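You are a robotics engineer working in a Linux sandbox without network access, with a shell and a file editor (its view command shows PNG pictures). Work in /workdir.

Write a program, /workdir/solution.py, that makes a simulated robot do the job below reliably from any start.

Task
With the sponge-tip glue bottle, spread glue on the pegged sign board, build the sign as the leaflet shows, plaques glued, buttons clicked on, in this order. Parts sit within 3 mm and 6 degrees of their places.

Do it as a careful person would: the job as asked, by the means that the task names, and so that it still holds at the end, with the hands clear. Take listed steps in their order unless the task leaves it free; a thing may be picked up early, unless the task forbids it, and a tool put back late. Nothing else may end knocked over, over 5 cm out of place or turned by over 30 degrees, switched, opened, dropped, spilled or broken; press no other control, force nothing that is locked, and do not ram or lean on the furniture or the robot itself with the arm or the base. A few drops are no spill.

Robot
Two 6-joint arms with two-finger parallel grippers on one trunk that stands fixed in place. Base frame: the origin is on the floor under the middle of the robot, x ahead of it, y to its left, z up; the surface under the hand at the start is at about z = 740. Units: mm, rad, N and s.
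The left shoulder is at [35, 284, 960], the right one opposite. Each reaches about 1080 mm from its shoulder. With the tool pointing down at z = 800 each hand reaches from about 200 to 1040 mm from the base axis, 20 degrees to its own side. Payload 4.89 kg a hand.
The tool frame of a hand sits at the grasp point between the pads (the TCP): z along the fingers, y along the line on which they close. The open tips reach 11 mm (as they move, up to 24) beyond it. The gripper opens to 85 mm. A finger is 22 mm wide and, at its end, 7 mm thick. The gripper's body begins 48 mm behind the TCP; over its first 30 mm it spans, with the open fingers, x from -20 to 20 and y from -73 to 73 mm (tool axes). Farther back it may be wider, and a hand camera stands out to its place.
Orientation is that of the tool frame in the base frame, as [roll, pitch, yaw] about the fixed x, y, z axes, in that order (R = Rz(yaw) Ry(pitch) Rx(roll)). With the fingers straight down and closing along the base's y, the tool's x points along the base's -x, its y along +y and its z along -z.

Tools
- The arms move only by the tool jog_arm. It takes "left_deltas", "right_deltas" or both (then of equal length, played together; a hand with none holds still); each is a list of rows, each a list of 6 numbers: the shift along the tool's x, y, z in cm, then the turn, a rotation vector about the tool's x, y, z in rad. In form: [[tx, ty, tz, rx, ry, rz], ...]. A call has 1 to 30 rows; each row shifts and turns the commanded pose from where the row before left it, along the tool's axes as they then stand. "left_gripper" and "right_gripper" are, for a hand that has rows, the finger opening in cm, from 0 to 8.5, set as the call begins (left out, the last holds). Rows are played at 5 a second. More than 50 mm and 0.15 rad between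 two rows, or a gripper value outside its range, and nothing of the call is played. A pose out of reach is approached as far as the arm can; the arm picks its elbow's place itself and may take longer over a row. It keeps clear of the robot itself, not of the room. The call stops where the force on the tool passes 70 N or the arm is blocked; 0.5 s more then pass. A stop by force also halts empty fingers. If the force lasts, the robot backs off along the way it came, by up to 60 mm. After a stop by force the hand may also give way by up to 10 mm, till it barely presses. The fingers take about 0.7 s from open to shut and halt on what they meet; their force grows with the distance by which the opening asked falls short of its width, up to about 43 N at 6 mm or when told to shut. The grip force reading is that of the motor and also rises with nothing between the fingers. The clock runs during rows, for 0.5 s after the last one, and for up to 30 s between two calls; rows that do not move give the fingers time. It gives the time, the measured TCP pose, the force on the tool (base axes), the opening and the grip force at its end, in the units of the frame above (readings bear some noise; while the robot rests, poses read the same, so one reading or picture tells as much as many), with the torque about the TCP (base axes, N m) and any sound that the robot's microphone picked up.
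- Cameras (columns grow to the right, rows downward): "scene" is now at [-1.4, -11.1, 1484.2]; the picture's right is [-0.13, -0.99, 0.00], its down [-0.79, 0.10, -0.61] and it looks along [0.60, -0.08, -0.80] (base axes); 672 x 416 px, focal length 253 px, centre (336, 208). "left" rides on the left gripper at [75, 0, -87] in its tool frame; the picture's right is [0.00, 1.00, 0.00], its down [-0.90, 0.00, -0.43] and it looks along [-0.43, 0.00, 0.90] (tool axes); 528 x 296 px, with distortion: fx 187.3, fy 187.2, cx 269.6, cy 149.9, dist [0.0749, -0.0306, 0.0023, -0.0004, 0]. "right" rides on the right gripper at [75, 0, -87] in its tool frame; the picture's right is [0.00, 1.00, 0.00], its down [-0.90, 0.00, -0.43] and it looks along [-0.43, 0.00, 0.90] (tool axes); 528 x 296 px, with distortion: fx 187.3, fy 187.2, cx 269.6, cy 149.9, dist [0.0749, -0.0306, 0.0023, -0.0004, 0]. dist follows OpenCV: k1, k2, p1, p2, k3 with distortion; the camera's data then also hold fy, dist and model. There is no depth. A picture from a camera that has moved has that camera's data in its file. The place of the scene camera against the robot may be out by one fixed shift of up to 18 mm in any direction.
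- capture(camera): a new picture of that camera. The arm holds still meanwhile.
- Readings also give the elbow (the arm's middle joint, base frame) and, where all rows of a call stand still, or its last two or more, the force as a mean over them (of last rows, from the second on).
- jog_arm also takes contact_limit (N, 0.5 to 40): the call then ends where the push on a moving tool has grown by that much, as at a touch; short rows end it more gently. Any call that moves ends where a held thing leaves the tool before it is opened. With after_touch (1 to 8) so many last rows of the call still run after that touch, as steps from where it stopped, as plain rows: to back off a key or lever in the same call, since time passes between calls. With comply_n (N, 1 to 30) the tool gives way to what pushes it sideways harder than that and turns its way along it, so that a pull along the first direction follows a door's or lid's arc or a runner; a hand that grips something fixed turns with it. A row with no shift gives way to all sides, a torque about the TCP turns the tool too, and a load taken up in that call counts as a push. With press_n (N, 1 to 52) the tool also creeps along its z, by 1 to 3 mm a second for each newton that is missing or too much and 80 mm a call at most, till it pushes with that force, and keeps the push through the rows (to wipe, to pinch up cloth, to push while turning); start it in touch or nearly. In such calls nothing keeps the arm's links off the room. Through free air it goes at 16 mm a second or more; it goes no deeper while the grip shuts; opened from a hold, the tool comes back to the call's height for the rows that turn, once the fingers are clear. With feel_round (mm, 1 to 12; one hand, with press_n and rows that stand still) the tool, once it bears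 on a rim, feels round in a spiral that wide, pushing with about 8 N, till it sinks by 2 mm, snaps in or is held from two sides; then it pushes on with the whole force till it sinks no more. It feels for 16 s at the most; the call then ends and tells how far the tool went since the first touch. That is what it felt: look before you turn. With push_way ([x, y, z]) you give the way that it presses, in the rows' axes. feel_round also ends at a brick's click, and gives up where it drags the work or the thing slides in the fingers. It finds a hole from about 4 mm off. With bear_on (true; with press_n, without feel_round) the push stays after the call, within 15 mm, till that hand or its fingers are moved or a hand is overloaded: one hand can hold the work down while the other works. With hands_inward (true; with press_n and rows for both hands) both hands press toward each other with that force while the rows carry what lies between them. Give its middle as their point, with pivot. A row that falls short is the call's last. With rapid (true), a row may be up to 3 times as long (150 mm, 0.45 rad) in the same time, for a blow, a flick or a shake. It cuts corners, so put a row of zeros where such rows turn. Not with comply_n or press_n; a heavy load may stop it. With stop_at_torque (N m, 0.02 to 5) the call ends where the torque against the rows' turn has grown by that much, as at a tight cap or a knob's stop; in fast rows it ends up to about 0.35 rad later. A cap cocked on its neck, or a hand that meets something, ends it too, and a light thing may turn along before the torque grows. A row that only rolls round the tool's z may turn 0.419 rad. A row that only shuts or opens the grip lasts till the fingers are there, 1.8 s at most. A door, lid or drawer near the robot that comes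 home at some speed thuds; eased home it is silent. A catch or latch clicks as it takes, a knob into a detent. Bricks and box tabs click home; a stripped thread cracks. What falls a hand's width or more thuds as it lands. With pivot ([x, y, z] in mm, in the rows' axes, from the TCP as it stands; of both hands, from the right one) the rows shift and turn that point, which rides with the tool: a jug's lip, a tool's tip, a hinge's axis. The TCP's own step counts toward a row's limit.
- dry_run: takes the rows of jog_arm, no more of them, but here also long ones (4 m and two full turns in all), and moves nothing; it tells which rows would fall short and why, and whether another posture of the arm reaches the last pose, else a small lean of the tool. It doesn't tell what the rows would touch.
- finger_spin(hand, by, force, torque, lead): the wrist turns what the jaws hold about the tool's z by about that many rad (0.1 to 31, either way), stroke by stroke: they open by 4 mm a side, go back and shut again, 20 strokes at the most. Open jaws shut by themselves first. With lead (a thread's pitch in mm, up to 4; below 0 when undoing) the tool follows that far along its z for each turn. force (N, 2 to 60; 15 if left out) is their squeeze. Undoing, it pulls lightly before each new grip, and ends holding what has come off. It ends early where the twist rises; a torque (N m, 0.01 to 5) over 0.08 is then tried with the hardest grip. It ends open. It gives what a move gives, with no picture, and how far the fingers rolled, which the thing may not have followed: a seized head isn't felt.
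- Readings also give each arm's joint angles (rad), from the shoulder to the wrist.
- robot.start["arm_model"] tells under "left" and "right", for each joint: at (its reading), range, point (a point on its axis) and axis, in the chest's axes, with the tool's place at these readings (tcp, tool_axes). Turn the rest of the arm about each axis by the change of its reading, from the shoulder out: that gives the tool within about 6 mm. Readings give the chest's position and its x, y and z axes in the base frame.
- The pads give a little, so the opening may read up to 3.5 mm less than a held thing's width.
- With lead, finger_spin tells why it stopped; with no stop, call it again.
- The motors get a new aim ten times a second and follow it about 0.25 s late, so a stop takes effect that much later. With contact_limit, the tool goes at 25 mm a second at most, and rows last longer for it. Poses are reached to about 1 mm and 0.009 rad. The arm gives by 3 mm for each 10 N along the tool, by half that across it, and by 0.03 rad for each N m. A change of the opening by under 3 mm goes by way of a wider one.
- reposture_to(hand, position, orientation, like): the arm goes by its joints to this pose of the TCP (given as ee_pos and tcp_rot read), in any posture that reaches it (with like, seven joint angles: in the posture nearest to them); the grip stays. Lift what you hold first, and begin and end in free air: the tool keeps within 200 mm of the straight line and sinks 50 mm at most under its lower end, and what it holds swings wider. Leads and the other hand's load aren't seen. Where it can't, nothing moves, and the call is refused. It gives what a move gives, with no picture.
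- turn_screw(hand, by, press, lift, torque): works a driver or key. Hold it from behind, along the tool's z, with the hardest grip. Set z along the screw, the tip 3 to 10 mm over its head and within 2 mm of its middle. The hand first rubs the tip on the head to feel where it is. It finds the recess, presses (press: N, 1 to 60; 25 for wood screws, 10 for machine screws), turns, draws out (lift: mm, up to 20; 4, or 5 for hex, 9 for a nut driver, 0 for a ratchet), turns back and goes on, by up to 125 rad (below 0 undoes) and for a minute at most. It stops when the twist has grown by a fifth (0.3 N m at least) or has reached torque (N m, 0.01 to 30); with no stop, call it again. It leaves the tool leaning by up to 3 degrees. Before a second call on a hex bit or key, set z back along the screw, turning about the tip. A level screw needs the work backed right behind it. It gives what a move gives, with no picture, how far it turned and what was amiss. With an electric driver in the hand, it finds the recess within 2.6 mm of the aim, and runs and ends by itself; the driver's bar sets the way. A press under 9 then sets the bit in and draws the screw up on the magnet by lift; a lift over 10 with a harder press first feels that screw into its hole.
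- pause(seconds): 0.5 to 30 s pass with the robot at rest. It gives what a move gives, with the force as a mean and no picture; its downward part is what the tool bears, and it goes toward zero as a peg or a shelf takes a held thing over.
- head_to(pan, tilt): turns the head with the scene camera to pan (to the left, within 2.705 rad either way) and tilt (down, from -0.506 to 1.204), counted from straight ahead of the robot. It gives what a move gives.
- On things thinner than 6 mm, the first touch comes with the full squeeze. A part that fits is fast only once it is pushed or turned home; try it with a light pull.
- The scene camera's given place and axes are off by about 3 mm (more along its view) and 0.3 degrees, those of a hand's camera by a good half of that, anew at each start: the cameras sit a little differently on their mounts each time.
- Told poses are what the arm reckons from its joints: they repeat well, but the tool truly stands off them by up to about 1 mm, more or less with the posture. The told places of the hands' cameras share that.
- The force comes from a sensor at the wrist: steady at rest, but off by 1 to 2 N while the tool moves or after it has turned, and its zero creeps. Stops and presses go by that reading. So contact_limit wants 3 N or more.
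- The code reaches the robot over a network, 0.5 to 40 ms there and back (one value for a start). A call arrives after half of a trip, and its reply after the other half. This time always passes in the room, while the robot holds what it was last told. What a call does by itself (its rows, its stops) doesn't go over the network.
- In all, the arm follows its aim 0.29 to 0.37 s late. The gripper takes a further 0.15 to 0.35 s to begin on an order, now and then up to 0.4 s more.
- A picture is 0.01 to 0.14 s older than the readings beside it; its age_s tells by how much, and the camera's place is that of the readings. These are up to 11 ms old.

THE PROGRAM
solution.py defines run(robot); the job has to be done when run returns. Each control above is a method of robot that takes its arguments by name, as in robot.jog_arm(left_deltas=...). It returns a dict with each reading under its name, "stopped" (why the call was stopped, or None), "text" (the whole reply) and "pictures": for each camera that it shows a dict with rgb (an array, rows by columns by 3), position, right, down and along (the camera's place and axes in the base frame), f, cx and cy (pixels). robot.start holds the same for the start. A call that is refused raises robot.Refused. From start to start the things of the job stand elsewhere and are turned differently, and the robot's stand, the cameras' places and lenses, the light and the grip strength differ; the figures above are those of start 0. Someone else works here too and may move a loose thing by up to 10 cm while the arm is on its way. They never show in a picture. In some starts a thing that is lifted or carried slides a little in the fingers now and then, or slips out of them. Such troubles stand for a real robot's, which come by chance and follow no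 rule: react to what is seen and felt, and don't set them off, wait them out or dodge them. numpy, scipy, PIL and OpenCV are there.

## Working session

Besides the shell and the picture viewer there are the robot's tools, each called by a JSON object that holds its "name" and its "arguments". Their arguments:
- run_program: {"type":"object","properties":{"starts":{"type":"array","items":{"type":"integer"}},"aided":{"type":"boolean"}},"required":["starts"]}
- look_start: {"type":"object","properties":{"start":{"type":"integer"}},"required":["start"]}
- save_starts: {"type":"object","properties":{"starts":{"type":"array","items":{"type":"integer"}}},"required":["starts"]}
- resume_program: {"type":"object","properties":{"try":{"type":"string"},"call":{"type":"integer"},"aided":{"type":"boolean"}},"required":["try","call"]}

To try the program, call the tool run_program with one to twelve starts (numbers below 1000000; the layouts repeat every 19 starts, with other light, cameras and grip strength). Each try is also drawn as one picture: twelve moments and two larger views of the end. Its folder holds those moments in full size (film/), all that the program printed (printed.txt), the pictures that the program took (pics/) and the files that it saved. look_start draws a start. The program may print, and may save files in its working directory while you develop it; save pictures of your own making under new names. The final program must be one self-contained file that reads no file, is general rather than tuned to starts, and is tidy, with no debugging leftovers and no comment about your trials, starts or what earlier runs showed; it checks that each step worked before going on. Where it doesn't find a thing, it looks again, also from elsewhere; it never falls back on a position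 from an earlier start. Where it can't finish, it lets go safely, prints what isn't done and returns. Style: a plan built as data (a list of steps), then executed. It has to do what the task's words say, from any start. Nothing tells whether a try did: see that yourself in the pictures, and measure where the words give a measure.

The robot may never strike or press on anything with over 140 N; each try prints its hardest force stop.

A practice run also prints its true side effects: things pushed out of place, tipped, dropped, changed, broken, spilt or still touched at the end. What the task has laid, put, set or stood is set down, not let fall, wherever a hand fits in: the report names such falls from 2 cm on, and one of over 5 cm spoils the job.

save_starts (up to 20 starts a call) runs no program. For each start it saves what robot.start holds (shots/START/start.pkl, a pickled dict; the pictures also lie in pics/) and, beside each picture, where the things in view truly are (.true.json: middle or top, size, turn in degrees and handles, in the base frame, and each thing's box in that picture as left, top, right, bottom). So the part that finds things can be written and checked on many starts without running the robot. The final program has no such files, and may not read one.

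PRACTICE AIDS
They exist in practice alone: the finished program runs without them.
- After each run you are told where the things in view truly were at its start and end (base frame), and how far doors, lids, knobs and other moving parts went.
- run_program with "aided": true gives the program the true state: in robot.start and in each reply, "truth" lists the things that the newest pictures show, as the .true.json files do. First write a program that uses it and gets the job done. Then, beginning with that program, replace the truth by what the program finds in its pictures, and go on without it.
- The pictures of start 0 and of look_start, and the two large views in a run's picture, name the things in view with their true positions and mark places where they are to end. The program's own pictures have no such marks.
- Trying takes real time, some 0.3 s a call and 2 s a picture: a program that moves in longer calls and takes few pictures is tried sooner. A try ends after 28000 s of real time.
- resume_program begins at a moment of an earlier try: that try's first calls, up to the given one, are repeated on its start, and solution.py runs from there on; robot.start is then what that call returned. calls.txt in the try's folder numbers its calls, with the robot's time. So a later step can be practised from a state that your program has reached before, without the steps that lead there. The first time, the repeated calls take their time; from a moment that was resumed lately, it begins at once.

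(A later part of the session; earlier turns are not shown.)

```bash
cd /workdir && cat src/80_hands.py
```

```text
# ---------------------------------------------------------------------------------------------
# Picking things up and setting them down
# ---------------------------------------------------------------------------------------------

@dataclass
class Grasp:
    merit: float
    arm: Arm
    thing: Thing
    hold: np.ndarray            # the tool's pose in the thing's frame
    width: float
    slide: tuple = (0, 0, 0)    # how far the thing is to be slid, if it isn't to be lifted
    on_top: bool = False        # whether it is then drawn by its top rather than pushed

    @property
    def tool(self):
        return self.thing.pose @ self.hold


class Handling(Workplace):

    def __init__(self, robot):
        super().__init__(robot)
        self.last_grasp = None      # (arm, tool pose)
        self.failed_grasps = []

    def around(self, pose, without=None):
        """The obstacles near a pose, the mats included."""
        points = np.vstack([self.obstacles(without), self.mats])
        return points[norm(points[:, :2] - pose[:2, 3], axis=1) < 220]

    def merit(self, arm, tool, width, points):
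        """How good a pose is for closing or opening the fingers: by room round them and by reach."""
        ease = min(arm.ease(tool, width + 14), arm.ease(shift(z=60) @ tool))
        lowest = apply(tool, gripper_cloud(width))[:, 2].min()
        if ease < 3 or lowest < TABLE_Z - 1 or arm.links(tool)[0][:, 2].min() < TABLE_Z + 105:
            return -np.inf
        room = min(clearance(tool, width, points) - 1, clearance(tool, width + 6, points))
        if room < -3:
            return -np.inf
        failures = sum(hand is arm and norm(offset(pose, tool) / (12, 12, 12, 0.4, 0.4, 0.4)) < 1
                       for hand, pose in self.failed_grasps if gap(pose, tool) < 12)
        return (min(room, 2.5) + min(room, 10) / 10 + min(ease, 60) / 40 - 1.5 * failures
                - abs(arm.roll(tool)) / 10 - norm(place_of(tool) - arm.base) / 1000
                - 2 * abs(tool[2, 1]) - 0.5 * abs(tool[2, 0]) - 1.2 * blocks_sight(tool, points))

    def best_turn(self, arm, kind, pose, hold, width, points):
        """The best of the holds that are alike for a kind of thing at a pose, with its merit."""
        return max(((self.merit(arm, pose @ spin @ hold, width, points), spin)
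                    for spin in kind.turns()), key=lambda option: option[0])

    def grasps(self, things, arms, holds):
        """The possible grasps; holds(arm, thing) lists (hold, width, merit for what follows)."""
        grasps = []
        for arm, thing in itertools.product(arms, things):
            points = self.around(thing.pose, thing)
            for hold, width, later in holds(arm, thing):
                if later > -np.inf:
                    merit, spin = self.best_turn(arm, thing.kind, thing.pose, hold, width, points)
                    grasps.append(Grasp(merit + later, arm, thing, spin @ hold, width))
        return [grasp for grasp in grasps if grasp.merit > -np.inf]

    def best_of(self, grasps):
        """The best of the grasps that its arm can get to, if any."""
        for grasp in sorted(grasps, key=lambda grasp: -grasp.merit)[:20]:
            if self.reaches(grasp.arm, [grasp.tool, shift(*grasp.slide) @ grasp.tool], grasp.width + 14):
                return grasp
        return None

    def best_grasp(self, things, arms, holds):
        return self.best_of(self.grasps(things, arms, holds))

    def all_of(self, kind):
        things = [thing for thing in self.loose if thing.kind is kind]
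        if not things:
            raise Setback(f"no {kind.name} is in sight")
        return things

    def laid_flat(self, kind, pose):
        """The nearest pose in which a thing stands on the table, a mat or the board."""
        on_mat = (norm(self.mats[:, :2] - pose[:2, 3], axis=1) < 3).any()
        levels = self.board[2, 3] - np.array([0, BOARD_HEIGHT - on_mat * MAT_THICKNESS])
        z = min(levels + kind.half[2], key=lambda level: abs(level - pose[2, 3]))
        return shift(*pose[:2, 3], z) @ turn(z=yaw_of(pose))

    def refit(self, thing, views):
        """Updates a thing's pose from close views; tells whether the last clear one shows it there."""
        if not views:
            return False
        kind, behind = thing.kind, self.tall_things(thing) + [(self.sign, self.board)]
        found = identify(views, kind, thing.pose, behind, lean=0.1)
        flat = self.laid_flat(kind, found.pose)
        if tilt_of(found.pose) < max(0.07, 1.8 / kind.half.max()) and abs(flat[2, 3] - found.pose[2, 3]) < 4:
            flat = identify(views, kind, flat, behind, lean=1e-4, lift=0.02, alone=True)
            found = flat if flat.belief > found.belief - 0.1 else found
        clear = next((view for view in views[::-1] if confirm(view, kind, found.pose, behind).seen > 0.35), None)
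        if clear is None or not shows(clear, kind, found.pose, behind):
            return False
        thing.pose = found.pose
        return True

    def find_again(self, arm, thing):
        """Seeks a thing round the place from which it has gone."""
        x, y = thing.pose[:2, 3]
        views = self.look_from(arm, [camera_over(x + dx, y + dy, TABLE_Z + 270)
                                     for dx, dy in ((-30, 40), (80, -40))])
        chart = Chart(views, (x - 250, y - 250), (x + 250, y + 250))
        found = discover(chart, thing.kind, 1, self.things(thing), GROUNDS) if views else []
        if not found or found[0].score < 0.4:
            raise Setback(f"the {thing.kind.name} has gone")
        thing.pose = found[0].pose

    def inspect(self, arm, thing, tool):
        """Looks at a thing from both sides above a tool pose; returns the views that have it in sight."""
        along = apply(inv(tool), thing.cloud())[:, 0]
        camera = along.mean() + (105 if thing.kind is BOTTLE else max(20, np.ptp(along) / 2 - 25))
        views = self.look_from(arm, [shift(z=95) @ tool @ shift(camera - CAMERA_IN_TOOL[0], aside)
                                     for aside in (55, -55)])
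        return [view for view in views if showing([view], thing.kind, thing.pose, least=0.45)]

    def take(self, things, holds):
        """Picks up one of the things in a hold that suits what follows; returns the arm.

        If none lies so that it can be, one is first carried or slid to a better place.
        """
        def any_holds(arm, thing):
            return [(hold, width, max(later, -5)) for hold, width, later in holds(arm, thing)]

        for _ in range(6):
            grasp = self.best_grasp(things, self.arms, holds)
            makeshift = None if grasp else self.best_grasp(things, self.arms, any_holds)
            if grasp and self.pick_up(grasp, holds):
                return grasp.arm
            if makeshift and self.pick_up(makeshift, any_holds):
                things = [self.put_aside(makeshift.arm, holds)]
            if not grasp and not makeshift:
                self.slide_out(things)
        raise Setback(f"the {things[0].kind.name} can't be picked up")

    def pick_up(self, grasp, holds):
        """Goes for a grasp, looking on the way; tells whether the thing was there to be taken."""
        arm, thing = grasp.arm, grasp.thing
        self.last_grasp = arm, grasp.tool
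        views = self.inspect(arm, thing, grasp.tool)
        if views and not self.refit(thing, views):
            self.find_again(arm, thing)
            return False
        grasp = self.best_grasp([thing], [arm], holds)
        if grasp is None:
            return False
        tool, points = grasp.tool, self.around(thing.pose, thing)
        opening = grasp.width + np.clip(clearance(tool, grasp.width, points), 5, 14)
        self.last_grasp = arm, tool
        self.hover(arm, thing, tool, opening)
        if not self.refit(thing, views + [arm.look()]):
            self.find_again(arm, thing)
            return False
        aim = min((thing.pose @ spin @ grasp.hold for spin in thing.kind.turns()),
                  key=lambda pose: norm(offset(tool, pose)[3:]))
        if gap(aim, tool) > 6 or norm(offset(tool, aim)[3:]) > 0.3:
            return False
        self.close_on(arm, thing, aim, grasp.width)
        return True

    def hover(self, arm, thing, tool, opening):
        """Goes to just above a thing, straight over a tool pose."""
        self.travel(arm, self.raised(arm, tool, opening), opening)
        spare = arm.pose[2, 3] - tip_reach(0) - thing.cloud()[:, 2].max() - 18
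        if spare > 10 and arm.touch_down(spare, 6, step=5):
            raise Setback(f"the hand met something above the {thing.kind.name}")

    def close_on(self, arm, thing, tool, width):
        arm.settle(at_height(tool, arm.pose[2, 3] - 4), [(0, 0, 20)], 0.7)
        if arm.touch_down(arm.pose[2, 3] - tool[2, 3], 6, step=4):
            tips = apply(arm.pose, tip_reach(width) * UP)
            if arm.pose[2, 3] > tool[2, 3] + 2.5 and tips[2] > thing.pose[2, 3] - 1:
                raise Setback(f"the fingers met something beside the {thing.kind.name}")
        arm.grip(0)
        if not width - 4.5 < arm.opening < width + 2.5:
            arm.grip(width + 12)
            raise Setback(f"the fingers missed the {thing.kind.name}")
        # The pads have centred the thing between them, and left it as it lay otherwise.
        held = inv(tool) @ thing.pose
        held[[0, 2], 3] = place_of(inv(arm.pose) @ thing.pose)[[0, 2]]
        arm.held, arm.taken_from = Thing(thing.kind, held), thing.pose
        self.loose.remove(thing)
        arm.rise(10)

    def look_at_load(self, arm):
        """Finds how the load sits in the fingers. Returns the view, with the load masked."""
        view, kind, pose = arm.look(), arm.held.kind, arm.pose @ arm.held.pose
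        spread = (1.5, 1.5, 0.25, 0.003, 0.003, 0.05 if kind.folds else 0.003)
        found = fit([view], kind.shape, pose, spread, (3, 2, 1.5, 1.2))
        slid = identify([view], kind, pose, lean=0.15, alone=True)
        found = slid if slid.score > found.score + 0.08 else found
        if found.score < 0.35:
            raise Setback(f"the {kind.name} has shifted in the fingers")
        arm.held.pose = inv(arm.pose) @ found.pose
        view.cover(apply(found.pose, kind.cloud))
        return view

    def room_and_ground(self, points):
        """Maps of the distance to the nearest of the points, and of the height of table and mats."""
        free = np.uint8(relief(points, 0) == 0)
        ground = cv2.morphologyEx(relief(self.mats), cv2.MORPH_CLOSE, np.ones((3, 3)))
        return 4 * cv2.distanceTransform(free, cv2.DIST_L2, 5), ground

    def free_places(self, kind, lies, near, room_wanted=40):
        """Poses in which a thing would rest in one of the ways; level, roomy and near ones first."""
        room, ground = self.room_and_ground(self.obstacles())
        edges = cv2.morphologyEx(ground, cv2.MORPH_GRADIENT, np.ones((5, 5)))
        steps = np.array(list(itertools.product(range(-600, 601, 15), repeat=2)))
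        spots = near[:2, 3] + steps
        spots = spots[(np.abs(spots - self.middle - (30, 0)) < (180, 480)).all(1) | ~steps.any(1)]
        places = []
        for lie in lies:
            cloud = apply(lie, kind.cloud)
            points = spots[:, None] + cloud[::3, :2]
            overhang = np.maximum(self.middle[0] - 190 - points[..., 0].min(1), 0)
            least_room = room[cells(points)].min(1)
            costs = (norm(spots - near[:2, 3], axis=1) + 50 * edges[cells(points)].max(1)
                     + 10 * overhang - 15 * np.minimum(least_room, room_wanted))
            heights = ground[cells(points)].max(1) - cloud[:, 2].min()
            places += [(costs[i], shift(*spots[i], heights[i]) @ lie) for i in np.flatnonzero(least_room > 6)]
        return [pose for _, pose in sorted(places, key=lambda place: place[0])]

    def slide_out(self, things):
        """Slides a thing that no hand can pinch toward open space, with the shut fingers."""
        grasp = self.best_of(grasp for thing in things for grasp in self.slides(thing))
        if grasp is None or (grasp.thing.kind is BOTTLE and is_right_side_up(grasp.thing.pose)):
            raise Setback(f"no hand can get at the {things[0].kind.name}")
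        arm, thing, tool, end = grasp.arm, grasp.thing, grasp.tool, shift(*grasp.slide) @ grasp.tool
        before, views = thing.pose, self.inspect(arm, thing, tool)
        self.hover(arm, thing, tool, 14)
        if self.refit(thing, views + [arm.look()]):
            if gap(before, thing.pose) > 3 or tilt_of(inv(before) @ thing.pose) > 0.4:
                return
            self.failed_grasps.append((arm, tool))
            arm.grip(0)
            if grasp.on_top and arm.touch_down(arm.pose[2, 3] - tool[2, 3] + 8, 4, step=3):
                arm.press(4.5, [arm.pose] * 2 + arm.line(arm.pose, at_height(end, arm.pose[2, 3]), 3))
            if not grasp.on_top and not arm.touch_down(arm.pose[2, 3] - tool[2, 3], 4, step=3):
                arm.follow(self.over_mats(arm.line(tool, end, 3)), contact_limit=3.5)
            thing.pose = shift(*offset(tool, arm.pose)[:2]) @ thing.pose
            arm.rise(35)
        self.find_again(arm, thing)

    def over_mats(self, tools):
        """The poses, each lifted as far as it takes for the shut fingers to clear the mats."""
        ground = cv2.dilate(relief(self.mats), np.ones((3, 3))) + 2
        clouds = (apply(tool, gripper_cloud(0)) for tool in tools)
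        return [shift(z=max(0, (ground[cells(cloud)] - cloud[:, 2]).max())) @ tool
                for tool, cloud in zip(tools, clouds)]

    def slides(self, thing):
        """Ways to push a thing from behind or, where the board won't come along, to draw it by its top."""
        cloud, points = thing.cloud(), self.around(thing.pose, thing)
        manners = (False,) if self.is_over_board(thing) else (False, True)
        stances = [turn(z=yaw) @ turn(y=pitch) @ shift(-11 * np.sign(pitch), 0, tip_reach(0)) @ FINGERS_DOWN
                   for yaw in np.arange(8) * PI / 4 for pitch in (0, 0.35, -0.35, 0.7)]
        for (worth, heading, length), on_top in itertools.product(self.ways_out(thing), manners):
            course = shift(*thing.pose[:2, 3]) @ turn(z=heading)
            local = apply(inv(course), cloud)
            local = local[np.abs(local[:, 1]) < 12]
            rear = local[local[:, 0] < local[:, 0].min() + 6]
            start = (shift(z=np.percentile(cloud[:, 2], 85)) if on_top
                     else shift(rear[:, 0].min() - 14, 0, max(rear[:, 2].min(), TABLE_Z) + 2))
            slide = (length + 5 * (not on_top)) * course[:3, 0]
            tools = self.over_mats([course @ start @ stance for stance in stances])
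            for arm, tool in itertools.product(self.arms, tools):
                if on_top or apply(tool, gripper_cloud(0))[:, 2].min() < rear[:, 2].max() - 3:
                    merit = min(self.merit(arm, tool, 0, points if on_top else np.vstack([points, cloud])),
                                self.merit(arm, shift(*slide + MAT_THICKNESS * UP) @ tool, 0, points))
                    if merit > -np.inf:
                        yield Grasp(merit + worth / 10 - 2.5 * on_top, arm, thing, inv(thing.pose) @ tool,
                                    0, slide, on_top)

    def ways_out(self, thing):
        """The best headings and lengths for taking a thing to more room and easier reach."""
        cloud, points = thing.cloud(), self.obstacles(thing)
        base = np.percentile(cloud[:, 2], 10)
        room, ground = self.room_and_ground(points[points[:, 2] > base + 3])
        level = max(base + 4, ground[cells(cloud)].max() if tilt_of(thing.pose) < 0.75 else 0)

        def worth(step):
            over = shift(*place_of(thing.pose) + step + 20 * UP) @ FINGERS_DOWN
            path = cloud + np.linspace(0.3, 1, 8)[:, None, None] * step
            rooms = room[cells(path)].min(1)
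            return (min(rooms[-1], 25) / 2 + min(max(arm.ease(over) for arm in self.arms), 30)
                    - 3 * (rooms < 2).sum() - 60 * (ground[cells(path)].max() > level) - norm(step) / 50)

        ways = sorted(((worth(length * turn(z=heading)[:3, 0]), heading, length)
                       for heading in np.arange(24) * PI / 12 for length in (15, 35, 65)), reverse=True)
        return [way for way in ways[:10] if way[0] >= min(ways[2][0], (ways[0][0] + worth(0 * UP)) / 2)]

    def set_down(self, arm, tool, leeway=6.0):
        """Lowers the load at a tool pose till it rests, lets go and returns it."""
        self.travel(arm, shift(z=leeway + 6) @ tool)
        arm.touch_down(2 * leeway + 8, 3.5, step=2)
        return self.let_go(arm, 5)

    def let_go(self, arm, wider):
        self.loose.append(Thing(arm.held.kind, arm.pose @ arm.held.pose))
        arm.held = None
        arm.grip(arm.opening + wider)
        arm.rise(35)
        return self.loose[-1]

    def put_aside(self, arm, holds=None):
        """Sets the load down at a free place, upright if it can, and where the holds can get at it."""
        kind, pose, hold = arm.held.kind, arm.taken_from, inv(arm.held.pose)
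        for least, lie in itertools.product((1.5, -5), (turn(z=yaw_of(pose)), moved_to(pose, np.zeros(3)))):
            lies = [turn(z=yaw) @ lie for yaw in np.arange(8) * PI / 4]
            for place in self.free_places(kind, lies, self.easy_place(pose) if holds else pose)[:700:7]:
                merit, spin = self.best_turn(arm, kind, place, hold, arm.opening, self.around(place))
                if merit > least and (not holds or self.grasps([Thing(kind, place)], self.arms, holds)):
                    return self.set_down(arm, place @ spin @ hold)
        raise Setback(f"there is no room for the {kind.name}")

    def easy_place(self, pose):
        """A place in easy reach of the hands, on that pose's side of the board."""
        x, y = self.middle
        return shift(max(x, 450), y + 230 * np.sign(pose[1, 3] - y))

    def tool_for(self, arm, pose):
        """The best tool pose that has the load at a pose, or at one just like it."""
        hold = inv(arm.held.pose)
        merit, spin = self.best_turn(arm, arm.held.kind, pose, hold, arm.opening, self.around(pose))
        if merit == -np.inf:
            raise Setback(f"the hand can't take the {arm.held.kind.name} there as it holds it")
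        return pose @ spin @ hold
```

```bash
cd /workdir && cat src/90_job.py
```

```text
# ---------------------------------------------------------------------------------------------
# The job
# ---------------------------------------------------------------------------------------------

STROKE_ASIDE, STROKE_END = 21.0, 47.0   # the glue runs on both sides of a row of pegs
STROKE_LEANS = 0.04, 0.07, -0.05        # of the bottle, for a first pass and for further ones
STALE_AFTER = 215.0                     # seconds, after which no plaque is fetched for that glue
PITCHES = 0.25, -0.25, 0.5, -0.5, 0.78, -0.78   # leans of the hand, for parts that are hard to reach
HOVER = 14.0                            # from a part to the pegs' tips, for the last look


class Job(Handling):

    def __init__(self, robot):
        super().__init__(robot)
        self.glued_at = dict.fromkeys(ROWS, -np.inf)    # for each row that has no plaque yet
        self.bottle_home = None     # where the bottle stood, if it did
        self.tampings = 0   # how often the part in work has been pushed down its pegs

    def get_bearings(self):
        self.leaflet = None
        self.find_board_and_leaflet()
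        self.look_round(calibrating=True)

    def follow_board(self, view):
        """The board is loose, so each close view of it is used to keep track of it."""
        found = self.fit_sign([view], self.board)
        if found.score < 0.4:
            raise Setback("the board has moved")
        self.move_board(found.pose)

    def clear_board(self, wanted):
        """Takes off the board what has come to lie on it, but for the kind that is wanted next."""
        for thing in [thing for thing in self.loose if self.is_over_board(thing)]:
            if thing.kind is BOTTLE and wanted is not BOTTLE:
                self.put_bottle_back()
            elif thing.kind is not wanted and thing.kind.grips:
                self.put_aside(self.take([thing], self.part_holds(thing, shift(z=60))))

    # Glue

    def bottle_holds(self, arm, bottle):
        for pitch in (0, 0.45, -0.45, 0.8, -0.8, 1.25, -1.25, 1.57, -1.57, 2.0, -2.0):
            hold = shift(z=11) @ turn(y=pitch) @ FINGERS_DOWN @ shift(z=-14)
            yield hold, 33, self.gluing_hold(arm, hold)[0] - 3 * abs(pitch)

    def gluing_hold(self, arm, hold):
        """Turns a hold so that the bottle can only swing along a stroke, not toward the pegs."""
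        hold = turn(z=np.arctan2(hold[0, 1], hold[1, 1])) @ hold
        ends = [self.bottle_at(x, y) for x in (STROKE_END, -STROKE_END) for y in (115, -115)]
        points = self.around(self.board, *[thing for thing in self.loose if thing.kind is BOTTLE])
        return max(((min(self.merit(arm, end @ option, 33, points) for end in ends), option)
                    for option in (hold, turn(z=PI) @ hold)), key=lambda option: option[0])

    def bottle_at(self, x, y, lean=0.0):
        """The bottle's pose with its sponge at a place on the board."""
        return self.board @ shift(x, y) @ turn(y=lean) @ shift(z=BOTTLE.half[2])

    def glue_age(self, row):
        return max(arm.time for arm in self.arms) - self.glued_at[row]

    def spread_glue(self):
        """Spreads glue wherever a plaque is still to go and the glue isn't fresh."""
        self.clear_board(BOTTLE)
        arm = self.take(self.all_of(BOTTLE), self.bottle_holds)
        if tilt_of(arm.taken_from) < 0.2:
            self.bottle_home = arm.taken_from
        for row in [row for row in self.glued_at if self.glue_age(row) > 90]:
            for y in (row + STROKE_ASIDE, row - STROKE_ASIDE):
                if not any(self.stroke(arm, y, lean) > 0.8 for lean in STROKE_LEANS):
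                    raise Setback("the sponge leaves too little glue")
            self.glued_at[row] = arm.time

    def put_bottle_back(self):
        for _ in range(5):
            arm = next((arm for arm in self.arms if arm.held), None)
            if arm:
                self.stand_bottle(arm)
            bottle = self.all_of(BOTTLE)[0]
            if tilt_of(bottle.pose) > 0.35 or self.is_over_board(bottle):
                self.take([bottle], self.bottle_holds)
            elif arm is None or self.refit(bottle, self.inspect(arm, bottle, shift(z=-35) @ arm.pose)):
                return
            else:
                self.find_again(arm, bottle)
        raise Setback("the bottle doesn't stay standing")

    def stroke(self, arm, y, lean):
        """Draws the sponge along the board, away from the camera; returns the share that got glue."""
        hold = self.gluing_hold(arm, inv(arm.held.pose))[1]
        way = np.sign(hold[0, 0])
        start = self.bottle_at(way * STROKE_END, y, -way * lean)
        self.travel(arm, shift(z=32) @ start @ hold)
        self.follow_board(self.look_at_load(arm))
        seen = inv(arm.held.pose)
        hold = turn(z=np.arctan2(*seen[:2, 1]) - np.arctan2(*hold[:2, 1])) @ seen
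        arm.settle(shift(z=22) @ start @ hold, [place_of(arm.held.pose)], 0.7)
        if not arm.touch_down(34, 3, step=3.5):
            raise Setback("the sponge didn't meet the board")
        arm.held.pose = inv(arm.pose) @ at_height(arm.pose @ arm.held.pose, start[2, 3])
        end = shift(*(-2 * way * STROKE_END * self.board[:3, 0])) @ arm.pose
        arm.press(6, [arm.pose] + arm.line(arm.pose, end, 5))
        arm.rise(32)
        view = arm.look()
        view.cover(apply(arm.pose, arm.held.cloud()))
        return self.glue_share(view, y)

    def glue_share(self, view, y):
        """How much of a stroke's line looks yellower than the bare board beside it."""
        lines = [[(x, y + aside, 0.5) for x in range(-40, 41, 4)] for aside in (-9, 9, -1.5, 1.5)]
        pixels = view.project(apply(self.board, lines))
        colours = sample(view.image, pixels) + 0.04
        yellowness = np.log(colours[..., :2].mean(2) / colours[..., 2])
        in_view = sample(view.clear, pixels).min(0) > 0.99
        wet = yellowness[2:].max(0) > np.median(yellowness[:2]) + 0.03
        return (wet & in_view).sum() / max(in_view.sum(), 8)

    def stand_bottle(self, arm):
        """Puts the bottle back where it stood, or into its stand if it was found tipped over."""
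        stands = self.stands()
        home = arm.taken_from if self.bottle_home is None else self.bottle_home
        place = self.free_places(BOTTLE, [np.eye(4)], home, room_wanted=8)[0]
        if stands and (tilt_of(home) > 0.2 or gap(place, home) > 46 or gap(stands[0], home) < 15):
            place = shift(z=BOTTLE.half[2] - CUP.half[2]) @ stands[0]
        place = place_of(place)
        self.travel(arm, shift(z=42) @ self.tool_for(arm, shift(*place)))
        self.look_at_load(arm)
        tool = shift(*place) @ turn(z=yaw_of(arm.pose @ arm.held.pose)) @ inv(arm.held.pose)
        arm.settle(shift(z=37) @ tool, [place_of(arm.held.pose)], 0.7)
        if not arm.touch_down(47, 4, step=3) or arm.pose[2, 3] > tool[2, 3] + 10:
            raise Setback("the bottle didn't come to stand")
        self.let_go(arm, 25)

    # Parts

    def part_holds(self, part, place):
        """The ways to hold a part and its like, by how well they let it be put in a place."""
        kind, pose = part.kind, self.board @ place
        points = self.around(pose, part)
        options = {arm: [] for arm in self.arms}
        styles = [(depth, 0) for depth in kind.depths] + [(kind.depths[0], pitch) for pitch in PITCHES]
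        for arm, (rank, (x, y, angle, width)), (depth, pitch), flip in itertools.product(
                self.arms, enumerate(kind.grips), styles, (0, PI) if kind.folds == 2 else (0,)):
            hold = shift(x, y, kind.half[2] - depth) @ turn(z=angle + flip) @ pinch(width, pitch)
            merit = self.best_turn(arm, kind, pose, hold, width, points)[0] if abs(pitch) < 0.6 else -np.inf
            unseen_end = kind is LONG_RAIL and hold[1, 0] * y <= 0
            options[arm].append((hold, width, merit - 0.4 * rank - 0.8 * unseen_end - 6 * abs(pitch)
                                 - 0.8 * (depth != kind.depths[0])))

        def holds(arm, thing):
            if not is_right_side_up(thing.pose):
                return self.tipping_holds(thing)
            from_above = self.tipping_holds(thing) if tilt_of(thing.pose) > 0.3 else ()
            return options[arm] + [(hold, width, -np.inf) for hold, width, _ in from_above]
        return holds

    def fetch(self, kind, place):
        """Picks up a part right side up, turning one over first if need be; returns the arm."""
        for _ in range(6):
            parts = list(filter(self.is_over_board, self.all_of(kind))) or self.all_of(kind)
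            arm = self.take(parts, self.part_holds(parts[0], place))
            if is_right_side_up(arm.taken_from):
                return arm
            (self.roll_over if kind in RAILS else self.tip_over)(arm)
        raise Setback(f"the {kind.name} doesn't come to stand")

    @staticmethod
    def tipping_holds(part):
        """Holds from above, off the part's middle, best with the camera where its top leans."""
        lie = turn(z=-np.arctan2(part.pose[1, 2], part.pose[0, 2])) @ moved_to(part.pose, np.zeros(3))
        cloud, aside = apply(lie, part.kind.cloud), 26 if part.kind in RAILS else 5
        for angle, merit in ((PI, -tilt_of(lie)), (PI / 2, -5), (-PI / 2, -5), (0, -np.inf)):
            width = np.ptp(apply(turn(z=-angle), cloud)[:, 1])
            foot = inv(lie) @ turn(z=angle) @ shift(z=cloud[:, 2].min())
            if width < 70:
                yield from ((foot @ shift(-aside, 0, lift) @ pinch(width), width, merit - lift / 3)
                            for lift in (2.5, 5))
                yield from ((foot @ shift(z=2.5) @ pinch(width, pitch), width, -np.inf) for pitch in PITCHES)

    def roll_over(self, giver):
        """Passes a rail that lay on its side to the other hand, which sets it down upright."""
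        taker, rail = self.other(giver), giver.held
        options = []
        for x, yaws in itertools.product((450, 520, 590), itertools.product((0, PI), repeat=2)):
            give, take = (shift(x) @ turn(-arm.side * PI / 4) @ turn(z=yaw) @ FINGERS_DOWN
                          for arm, yaw in zip((giver, taker), yaws))
            middle = place_of(give @ rail.pose)
            take = moved_to(take, middle + (middle[0] - x, 0, 0)) @ shift(z=2 - tip_reach(16))
            lift = shift(z=max(self.raised(arm, tool, 40)[2, 3] - tool[2, 3]
                               for arm, tool in ((giver, give), (taker, take))))
            options.append((min(giver.ease(lift @ give), taker.ease(lift @ take)), lift @ give, lift @ take))
        _, give, take = max(options, key=lambda option: option[0])
        self.travel(giver, give)
        take = giver.pose @ inv(give) @ take
        self.move(taker, take @ shift(z=-45), 36)
        taker.go(take, 5, contact_limit=6)
        taker.grip(0)
        if abs(taker.opening - 16) < 2:
            pose = inv(taker.pose) @ giver.pose @ rail.pose
            taker.held, giver.held = Thing(rail.kind, pose @ turn(PI * (pose[2, 2] > 0))), None
            taker.taken_from = shift(self.middle[0], self.middle[1] + 250 * taker.side)
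        empty = giver if taker.held else taker
        empty.grip(36)
        empty.go(empty.pose @ shift(z=-50))
        if not taker.held:
            raise Setback(f"the other hand missed the {rail.kind.name}")
        self.put_aside(taker)

    def tip_over(self, arm):
        """Sets the load down turned so far toward upright that it tips on to its next side."""
        lean = turn(y=min(tilt_of(arm.taken_from), 1.08)) @ FINGERS_DOWN
        lean = shift(*-place_of(lean @ arm.held.pose)[:2], -apply(lean, arm.held.cloud())[:, 2].min()) @ lean
        options = []
        kind = arm.held.kind
        for place in self.free_places(kind, [np.eye(4)], shift(*self.middle + (0, 270 * arm.side)))[:60:3]:
            spot = place_of(place) - kind.half * UP
            points = self.around(shift(*spot))
            tools = [shift(*spot) @ turn(z=yaw) @ lean for yaw in np.arange(12) * PI / 6]
            heights = self.safe_heights(arm, tools, arm.opening, -20)
            options += [(self.merit(arm, tool, arm.opening, points), tool)
                        for tool, height in zip(tools, heights) if height < tool[2, 3]]
        merit, tool = max(options, key=lambda option: option[0], default=(-np.inf, None))
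        if merit == -np.inf:
            raise Setback(f"there is no room to turn the {arm.held.kind.name} over")
        part = self.set_down(arm, tool)
        self.find_again(arm, part)

    def seat_for(self, kind, place, pose):
        """A place on the board, turned as a part at that pose is."""
        return min((place @ spin for spin in kind.turns()),
                   key=lambda seat: norm(offset(self.board @ seat, pose)[3:]))

    def threaded(self, kind, place):
        """The loose part, if any, that already is on the pegs of a place."""
        for part in self.all_of(kind):
            error = offset(self.board @ self.seat_for(kind, place, part.pose), part.pose)
            if norm(error[:2]) < 2.5 and norm(error[3:]) < (0.15 if kind.folds else 0.4):
                return part
        return None

    def glue_on(self, kind, place, force):
        """Mounts a plaque, with new glue if the old has begun to dry."""
        row = place[1, 3]
        if self.glue_age(row) > STALE_AFTER and not self.threaded(kind, place):
            self.spread_glue()
            self.put_bottle_back()
        self.mount(kind, place, force)
        del self.glued_at[row]

    def mount(self, kind, place, force):
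        """Puts a part on its pegs, unless it is on them, presses it home and checks how it sits."""
        self.clear_board(kind)
        part, home = self.threaded(kind, place), False
        if part is None or self.tampings >= 2:
            self.tampings = 0
            arm = self.fetch(kind, place)
            home = self.press_home(arm, kind, self.thread(arm, place), force)
            if kind is PLAQUE and not any(self.sticks(arm, force) for _ in range(2)):
                self.glued_at[place[1, 3]] = -np.inf
                arm.rise(25)
                raise Setback("the glue doesn't hold the plaque")
            part = self.let_go(arm, 6)
        if not home:
            arm = self.tamp(part, place, 1.5 * force)
        self.check_seat(arm, part, place)

    def sticks(self, arm, force):
        """Tells by a light pull whether the board comes with the plaque; then presses it again."""
        start = arm.pose[2, 3]
        for _ in range(9):
            pull = -arm.go(shift(z=2) @ arm.pose)[f"{arm.hand}_ft_force"][2]
            if pull > 3.5 or arm.pose[2, 3] > start + 4:
                break
        stuck = pull > 2.8
        if not stuck:
            view = arm.look()
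            lifted, at_rest = (confirm(view, BOARD, shift(z=by) @ self.board).score
                               for by in (arm.pose[2, 3] - start, 0))
            stuck = lifted > at_rest
        arm.press(force, [arm.pose] * 12)
        return stuck

    def thread(self, arm, place):
        """Lowers the load over its pegs. Returns the tool's height for when it is home."""
        kind = arm.held.kind
        seat = inv(self.board) @ self.tool_for(arm, self.board @ place) @ arm.held.pose
        tips = apply(inv(seat), [(x, y, height) for x, y, _, height in PEGS])
        tips = tips[(np.abs(tips[:, :2]) < kind.half[:2]).all(1)]
        depth = tips[:, 2].max() + kind.half[2]

        def tool_at(height):
            return shift(z=height) @ self.board @ seat @ inv(arm.held.pose)

        def is_on():
            return arm.pose[2, 3] < tool_at(depth - 3)[2, 3] and gap(arm.pose, tool_at(0)) < 3

        def feel(radius, sink=0.0):
            """A wiggle about the nearest hole, which sweeps the farthest one across its peg."""
            nearest = apply(arm.pose, min(mouths, key=norm))
            return wiggle(arm.pose, nearest, radius, 0.02 * (len(mouths) > 1), sink)

        for _ in range(3):
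            self.travel(arm, tool_at(depth + HOVER))
            self.follow_board(self.look_at_load(arm))
            mouths = apply(arm.held.pose, tips - depth * UP)
            arm.settle(tool_at(depth + 2.5), np.clip(mouths, -80, 80))
            arm.clicked = False
            arm.touch_down(7.5, 5, step=1.3)
            for radius in (0.9, 1.6):
                if not is_on():
                    arm.press(4, feel(radius))
            if is_on():
                if kind is LONG_RAIL:   # it gives in the fingers, so a perched end isn't felt
                    arm.follow(feel(0.5, sink=3))
                arm.touch_down(max(arm.pose[2, 3] - tool_at(-1)[2, 3], 1), 6)
                if arm.pose[2, 3] > tool_at(3.5)[2, 3]:
                    arm.press(7, feel(1.0))
                return tool_at(0)[2, 3]
        raise Setback(f"the {kind.name} doesn't go on its pegs")

    @staticmethod
    def press_home(arm, kind, height, force):
        """Tells whether the part went all the way down, or clicked if it is a button."""
        arm.press(force, [arm.pose] * (18 if kind is PLAQUE else 6))
        return arm.clicked if kind is BUTTON else abs(arm.pose[2, 3] - height) < 2

    def tamp(self, part, place, force):
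        """Pushes a part down its pegs with the fingertips, and returns the arm that did."""
        def on_top(arm, thing):
            for x, y, angle, width in part.kind.grips:
                for flip in (0, PI):
                    yield (shift(x, y, part.kind.half[2] + tip_reach(width - 16)) @ turn(z=angle + flip)
                           @ FINGERS_DOWN, width - 16, -np.hypot(x, y) / 20)
        part.pose = self.board @ self.seat_for(part.kind, place, part.pose)
        grasp = self.best_grasp([part], self.arms, on_top)
        if grasp is None:
            raise Setback(f"no hand can press the {part.kind.name}")
        arm, tool = grasp.arm, grasp.tool
        self.travel(arm, shift(z=38) @ tool, grasp.width)
        arm.settle(shift(z=30) @ tool, [(0, 0, 20)], 0.7)
        self.tampings += 1
        if not arm.touch_down(36, 5, step=3):
            raise Setback(f"the {part.kind.name} isn't on its pegs")
        for radius in (0, 1.5, 2.5):
            if radius:
                arm.press(7, wiggle(arm.pose, place_of(arm.pose), radius))
            if self.press_home(arm, part.kind, tool[2, 3], force) or abs(arm.pose[2, 3] - tool[2, 3]) < 1.5:
                arm.rise(35)
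                return arm
        raise Setback(f"the {part.kind.name} doesn't go home")

    def check_seat(self, arm, part, place):
        view, seat = arm.look(), self.seat_for(part.kind, place, part.pose)
        self.follow_board(view)
        if not shows(view, part.kind, self.board @ seat):
            raise Setback(f"the {part.kind.name} doesn't sit right")
        self.loose.remove(part)
        self.mounted.append(Thing(part.kind, seat))
        self.sign += part.kind.shape.placed(seat)
        self.tampings = 0

    # Setbacks

    def free_hands(self):
        """Sets down what is held, and lifts the hands clear."""
        self.failed_grasps += [self.last_grasp] if self.last_grasp else []
        for arm in self.arms:
            if arm.held:
                arm.read(arm.robot.pause(seconds=1.0))
            if arm.held and arm.opening > EMPTY:
                with suppress(Setback):
                    (self.stand_bottle if arm.held.kind is BOTTLE else self.put_aside)(arm)
            if arm.held:
                self.lower_load(arm)
            if arm.pose[2, 3] < TABLE_Z + 130:
                arm.rise(TABLE_Z + 140 - arm.pose[2, 3])

    def lower_load(self, arm):
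        """Sets down, right where it is, a load that found no better place and hasn't been lost."""
        if arm.opening > EMPTY:
            arm.touch_down(arm.pose[2, 3] - TABLE_Z, 4)
        self.let_go(arm, 8)

    def withdraw(self):
        for arm in self.arms:
            self.park(arm)


@dataclass
class Step:
    text: str
    action: object
    arguments: tuple = ()


def make_plan():
    """The job in the leaflet's order."""
    def parts(kinds, places, force, action=Job.mount):
        return [Step(f"put on {kind.name} {i + 1} of {len(places)}", action,
                     (kind, shift(*place), force))
                for i, (kind, place) in enumerate(zip(itertools.cycle(kinds), places))]
    return [
        Step("find the board and the parts", Job.get_bearings),
        Step("spread the glue", Job.spread_glue),
        Step("put the bottle back", Job.put_bottle_back),
        *parts([PLAQUE], [(0, y, 4) for y in ROWS], 15, Job.glue_on),
        *parts([SNOWFLAKE], [(0, y, 5) for y in (47, -47)], 8),
        *parts([RED_H, GREEN_H], [(-27, y, 14) for y in ROWS], 9),
        *parts([RED_O, GREEN_O], [(27, y, 14) for y in ROWS], 9),
        *parts([SHORT_RAIL], [(0, y, 10) for y in (147, -147)], 12),
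        *parts([LONG_RAIL], [(x, 0, 10) for x in (-72, 72)], 12),
        *parts([BUTTON], [(x, y, 27) for x in (-72, 72) for y in (143, -143)], 20),
        Step("take the hands away", Job.withdraw),
    ]


def execute(job, step, attempts=6):
    """Does a step, with a new look round after each setback. Returns the last one, if it fails."""
    trouble = None
    for attempt in range(attempts):
        try:
            if attempt and step.action is not Job.get_bearings:
                job.free_hands()
                job.look_round()
            return step.action(job, *step.arguments)
        except (Setback, job.robot.Refused) as setback:
            trouble = setback
    return trouble


def run(robot):
    job, plan = Job(robot), make_plan()
    for done, step in enumerate(plan):
        trouble = execute(job, step)
        if trouble:
            for action in (Job.free_hands, Job.withdraw):
                execute(job, Step("leave things safe", action), attempts=1)
            print(f"Stopped: {trouble}. Not done: {'; '.join(step.text for step in plan[done:])}.")
            return
    print("The sign is built.")
```

```bash
cd /workdir && cp -r src dev/src_v7 && cat dev/ed.py && awk 'length($0)>100 {print FILENAME":"FNR":"length($0)":"$0}' src/*.py | sed 's#src/##'
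```

```text
def sub(f,a,b,n=1):
    import glob
    f=glob.glob(f'/workdir/src/{f}*')[0]; s=open(f).read(); assert s.count(a)>=1,('missing',a); assert n!=1 or s.count(a)==1,('many',a); open(f,'w').write(s.replace(a,b))
def cut(f,a,b,new):
    """replace from start of a up to (not including) b"""
    import glob
    f=glob.glob(f'/workdir/src/{f}*')[0]; s=open(f).read(); i=s.index(a); j=s.index(b,i+len(a)) if b else len(s); open(f,'w').write(s[:i]+new+s[j:])
00_head.py:91:102:    return shift(*place_of(pose)) @ turn(z=np.arctan2(pose[1, 2], pose[0, 2])) @ turn(y=tilt_of(pose))
10_shapes.py:76:101:    return start + np.outer((np.arange(count) + 0.5) / count, end - start), norm(end - start) / count
20_gripper.py:18:113:    return (turn(y=pitch) @ shift(-14 * pitch, 0, (11 - 14 * abs(pitch)) * np.tan(abs(pitch)) + tip_reach(width))
20_gripper.py:24:102:    """Pose and half sizes of boxes round the gripper: the pads first; body, wrist and camera last."""
20_gripper.py:45:103:    local = local[(norm(local - (0, 0, -70), axis=1) < 170) & (local[:, 2] < tip_reach(opening) + 0.3)]
20_gripper.py:49:102:        least = min(least, (norm(np.maximum(beyond, 0), axis=1) + np.minimum(beyond.max(1), 0)).min())
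30_view.py:127:101:        return pixels, normals, self.view.focal[0] / np.maximum(points[:, 2], 1), norm(along, axis=1)
40_kinds.py:54:102:    pegs = [lathe([(0, 0), (radius, 0), (radius, height - 1.9), (radius - 0.87, height), (0, height)],
40_kinds.py:85:106:        half = np.array([(21.9, -23.9), (21.9, 23.9), (8.5, 23.9), (8.5, 5.5), (-8.5, 5.5), (-8.5, 23.9)])
40_kinds.py:101:110:        on_side = max((pose @ turn(*(roll * along)) for roll in (PI / 2, -PI / 2)), key=lambda lie: lie[2, 2])
40_kinds.py:142:102:            shape += Shape(edge_samples(at, along, UP, UP, length, np.cross(along, UP), painted=True))
40_kinds.py:150:109:    face = itertools.product(*(np.linspace(-size / 2, size / 2, size // 3) for size in (length, width)), [0])
40_kinds.py:164:104:                 probes=ring(6, 2, "gold", 0.02) + ring(11, 2, "gold", 0.1) + ring(20, 2, "gold", -0.1),
40_kinds.py:172:104:              lathe([(0, -7), (8, -7), (8, 2.7), (6.9, 5.2), (3.8, 7), (0, 7)], facets=32, spacing=1.6),
40_kinds.py:195:103:        """Whether a good share of either one lies within the other's bounds, not just on top of it."""
50_search.py:66:102:                    layer = self.layer(cue, ground + 6 * z)[row + self.BORDER:, column + self.BORDER:]
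50_search.py:70:104:            poses = (shift(*self.grid[row, column], ground) @ attitudes[scores[:, row, column].argmax()]
50_search.py:109:104:        rough = fit(views, kind.shape, seed, spread / (1, 1, 2, 5, 5, 1), reaches[:2], kind.cue, behind)
50_search.py:113:101:            fine = max(fine, fit(views, kind.shape, seed, spread, (4, 3, 2, 1.5, 1.2), None, behind),
50_search.py:116:102:        return Fit(best if kind.folds else levelled(best), fine.score + kind.faint * rough.score ** 2,
50_search.py:117:104:                   fine.seen, fine.miss + rough.miss, min(rough.score + kind.pale * fine.score ** 2, 1))
50_search.py:147:108:    edges, colour = (fit([view], kind.shape, pose, (0.5, 0.5, 0.3, 1e-3, 1e-3, 0.01), (2, 1.2), cue, behind)
50_search.py:168:106:    others = [thing for thing in known if thing.kind is not BOARD and {kind, thing.kind} != {BOTTLE, CUP}]
50_search.py:176:105:            if len(kept) < count and thing.score > least and not any(map(thing.overlaps, others + kept)):
50_search.py:191:101:    try_out(chart.seeds(kind, grounds[0], 6 + 4 * count, taken), 0.15 if kind is SNOWFLAKE else 0.06)
50_search.py:196:101:        try_out([place @ turn(tilt * np.cos(way), tilt * np.sin(way)) @ level for tilt in (0.45, 1.4)
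60_arm.py:29:101:        self.base = np.add(robot.start["chest position"], robot.start["arm_model"][hand]["point"][0])
60_arm.py:43:105:        self.clicked = self.clicked or any(word in str(reply.get("heard")) for word in ("snap", "click"))
60_arm.py:96:106:        return "fall short" not in self.robot.dry_run(**{f"{self.hand}_deltas": self.rows(poses)})["text"]
70_table.py:37:106:        return [thing for thing in [self.leaflet, Thing(BOARD, self.board)] + self.on_board() + self.loose
70_table.py:46:103:        return (np.abs(apply(inv(self.board), thing.cloud()))[:, :2] < BOARD.half[:2] - 2).all(1).any()
70_table.py:63:105:        clouds = [np.vstack([apply(pose, body), *(arm.links(pose)[0][:, None] + CORNERS * (32, 32, 50))])
70_table.py:72:106:        """A way up, across and down to the goal, if any. A load goes low, round tall things if it can."""
70_table.py:84:104:            if detour and (abs(detour) > gap(arm.pose, goal) or not self.covers(poses[len(line) // 2])):
70_table.py:88:105:            if min(arm.ease(pose, opening) for pose in poses) >= min(arm.ease(arm.pose, opening), 0) - 5:
70_table.py:98:102:            if max(norm(change[:3]) / step, norm(change[3:]) / turn_step) > 0.75 or pose is poses[-1]:
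70_table.py:137:109:            pose = next((pose for pose in nearby if arm.ease(pose) > 10 and self.reaches(arm, [pose])), None)
70_table.py:151:103:            found = discover(Chart(views, low, high), kind, 1, [], [TABLE_Z]) if len(views) > 1 else []
70_table.py:168:104:        """Calibrates an arm and its camera on the board, so that both arms agree. Returns the views."""
70_table.py:188:103:            camera_over(*(self.middle + (x + dx, arm.side * (y + dy))), TABLE_Z + 260, -arm.side * yaw)
70_table.py:201:103:            views += self.calibrate(arm) if calibrating else self.side_views(arm, OVER_BOARD[arm.side])
70_table.py:204:102:        self.take_stock(Chart(views, self.middle - (260, 600), self.middle + (340, 600)), calibrating)
70_table.py:223:112:                pose = fit(chart.views, kind.shape, pose, (8, 8, 0.01, 1e-4, 1e-4, 0.05), (6, 4, 2), "mat").pose
70_table.py:239:101:            guesses += [seed @ inv(part.pose) for seed in chart.seeds(kind, TABLE_Z + 16, kind.count)
70_table.py:240:108:                        for part in self.mounted if part.kind is kind for seed in (seed, seed @ turn(z=PI))]
80_hands.py:33:101:        """How good a pose is for closing or opening the fingers: by room round them and by reach."""
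80_hands.py:66:105:            if self.reaches(grasp.arm, [grasp.tool, shift(*grasp.slide) @ grasp.tool], grasp.width + 14):
80_hands.py:87:103:        """Updates a thing's pose from close views; tells whether the last clear one shows it there."""
80_hands.py:93:109:        if tilt_of(found.pose) < max(0.07, 1.8 / kind.half.max()) and abs(flat[2, 3] - found.pose[2, 3]) < 4:
80_hands.py:96:113:        clear = next((view for view in views[::-1] if confirm(view, kind, found.pose, behind).seen > 0.35), None)
80_hands.py:114:106:        """Looks at a thing from both sides above a tool pose; returns the views that have it in sight."""
80_hands.py:203:101:        """Maps of the distance to the nearest of the points, and of the height of table and mats."""
80_hands.py:209:101:        """Poses in which a thing would rest in one of the ways; level, roomy and near ones first."""
80_hands.py:224:110:            places += [(costs[i], shift(*spots[i], heights[i]) @ lie) for i in np.flatnonzero(least_room > 6)]
80_hands.py:241:102:                arm.press(4.5, [arm.pose] * 2 + arm.line(arm.pose, at_height(end, arm.pose[2, 3]), 3))
80_hands.py:256:107:        """Ways to push a thing from behind or, where the board won't come along, to draw it by its top."""
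80_hands.py:259:108:        stances = [turn(z=yaw) @ turn(y=pitch) @ shift(-11 * np.sign(pitch), 0, tip_reach(0)) @ FINGERS_DOWN
80_hands.py:272:107:                    merit = min(self.merit(arm, tool, 0, points if on_top else np.vstack([points, cloud])),
80_hands.py:273:102:                                self.merit(arm, shift(*slide + MAT_THICKNESS * UP) @ tool, 0, points))
80_hands.py:275:106:                        yield Grasp(merit + worth / 10 - 2.5 * on_top, arm, thing, inv(thing.pose) @ tool,
80_hands.py:290:105:                    - 3 * (rooms < 2).sum() - 60 * (ground[cells(path)].max() > level) - norm(step) / 50)
80_hands.py:293:104:                       for heading in np.arange(24) * PI / 12 for length in (15, 35, 65)), reverse=True)
80_hands.py:294:104:        return [way for way in ways[:10] if way[0] >= min(ways[2][0], (ways[0][0] + worth(0 * UP)) / 2)]
80_hands.py:310:103:        """Sets the load down at a free place, upright if it can, and where the holds can get at it."""
80_hands.py:312:108:        for least, lie in itertools.product((1.5, -5), (turn(z=yaw_of(pose)), moved_to(pose, np.zeros(3)))):
80_hands.py:314:104:            for place in self.free_places(kind, lies, self.easy_place(pose) if holds else pose)[:700:7]:
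80_hands.py:315:101:                merit, spin = self.best_turn(arm, kind, place, hold, arm.opening, self.around(place))
80_hands.py:316:104:                if merit > least and (not holds or self.grasps([Thing(kind, place)], self.arms, holds)):
90_job.py:8:101:PITCHES = 0.25, -0.25, 0.5, -0.5, 0.78, -0.78   # leans of the hand, for parts that are hard to reach
90_job.py:82:103:            elif arm is None or self.refit(bottle, self.inspect(arm, bottle, shift(z=-35) @ arm.pose)):
90_job.py:89:102:        """Draws the sponge along the board, away from the camera; returns the share that got glue."""
90_job.py:141:103:        styles = [(depth, 0) for depth in kind.depths] + [(kind.depths[0], pitch) for pitch in PITCHES]
90_job.py:145:108:            merit = self.best_turn(arm, kind, pose, hold, width, points)[0] if abs(pitch) < 0.6 else -np.inf
90_job.py:170:102:        lie = turn(z=-np.arctan2(part.pose[1, 2], part.pose[0, 2])) @ moved_to(part.pose, np.zeros(3))
90_job.py:178:109:                yield from ((foot @ shift(z=2.5) @ pinch(width, pitch), width, -np.inf) for pitch in PITCHES)
90_job.py:191:109:            options.append((min(giver.ease(lift @ give), taker.ease(lift @ take)), lift @ give, lift @ take))
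90_job.py:212:109:        lean = shift(*-place_of(lean @ arm.held.pose)[:2], -apply(lean, arm.held.cloud())[:, 2].min()) @ lean
90_job.py:215:107:        for place in self.free_places(kind, [np.eye(4)], shift(*self.middle + (0, 270 * arm.side)))[:60:3]:
90_job.py:332:104:                    yield (shift(x, y, part.kind.half[2] + tip_reach(width - 16)) @ turn(z=angle + flip)
90_job.py:347:108:            if self.press_home(arm, part.kind, tool[2, 3], force) or abs(arm.pose[2, 3] - tool[2, 3]) < 1.5:
```

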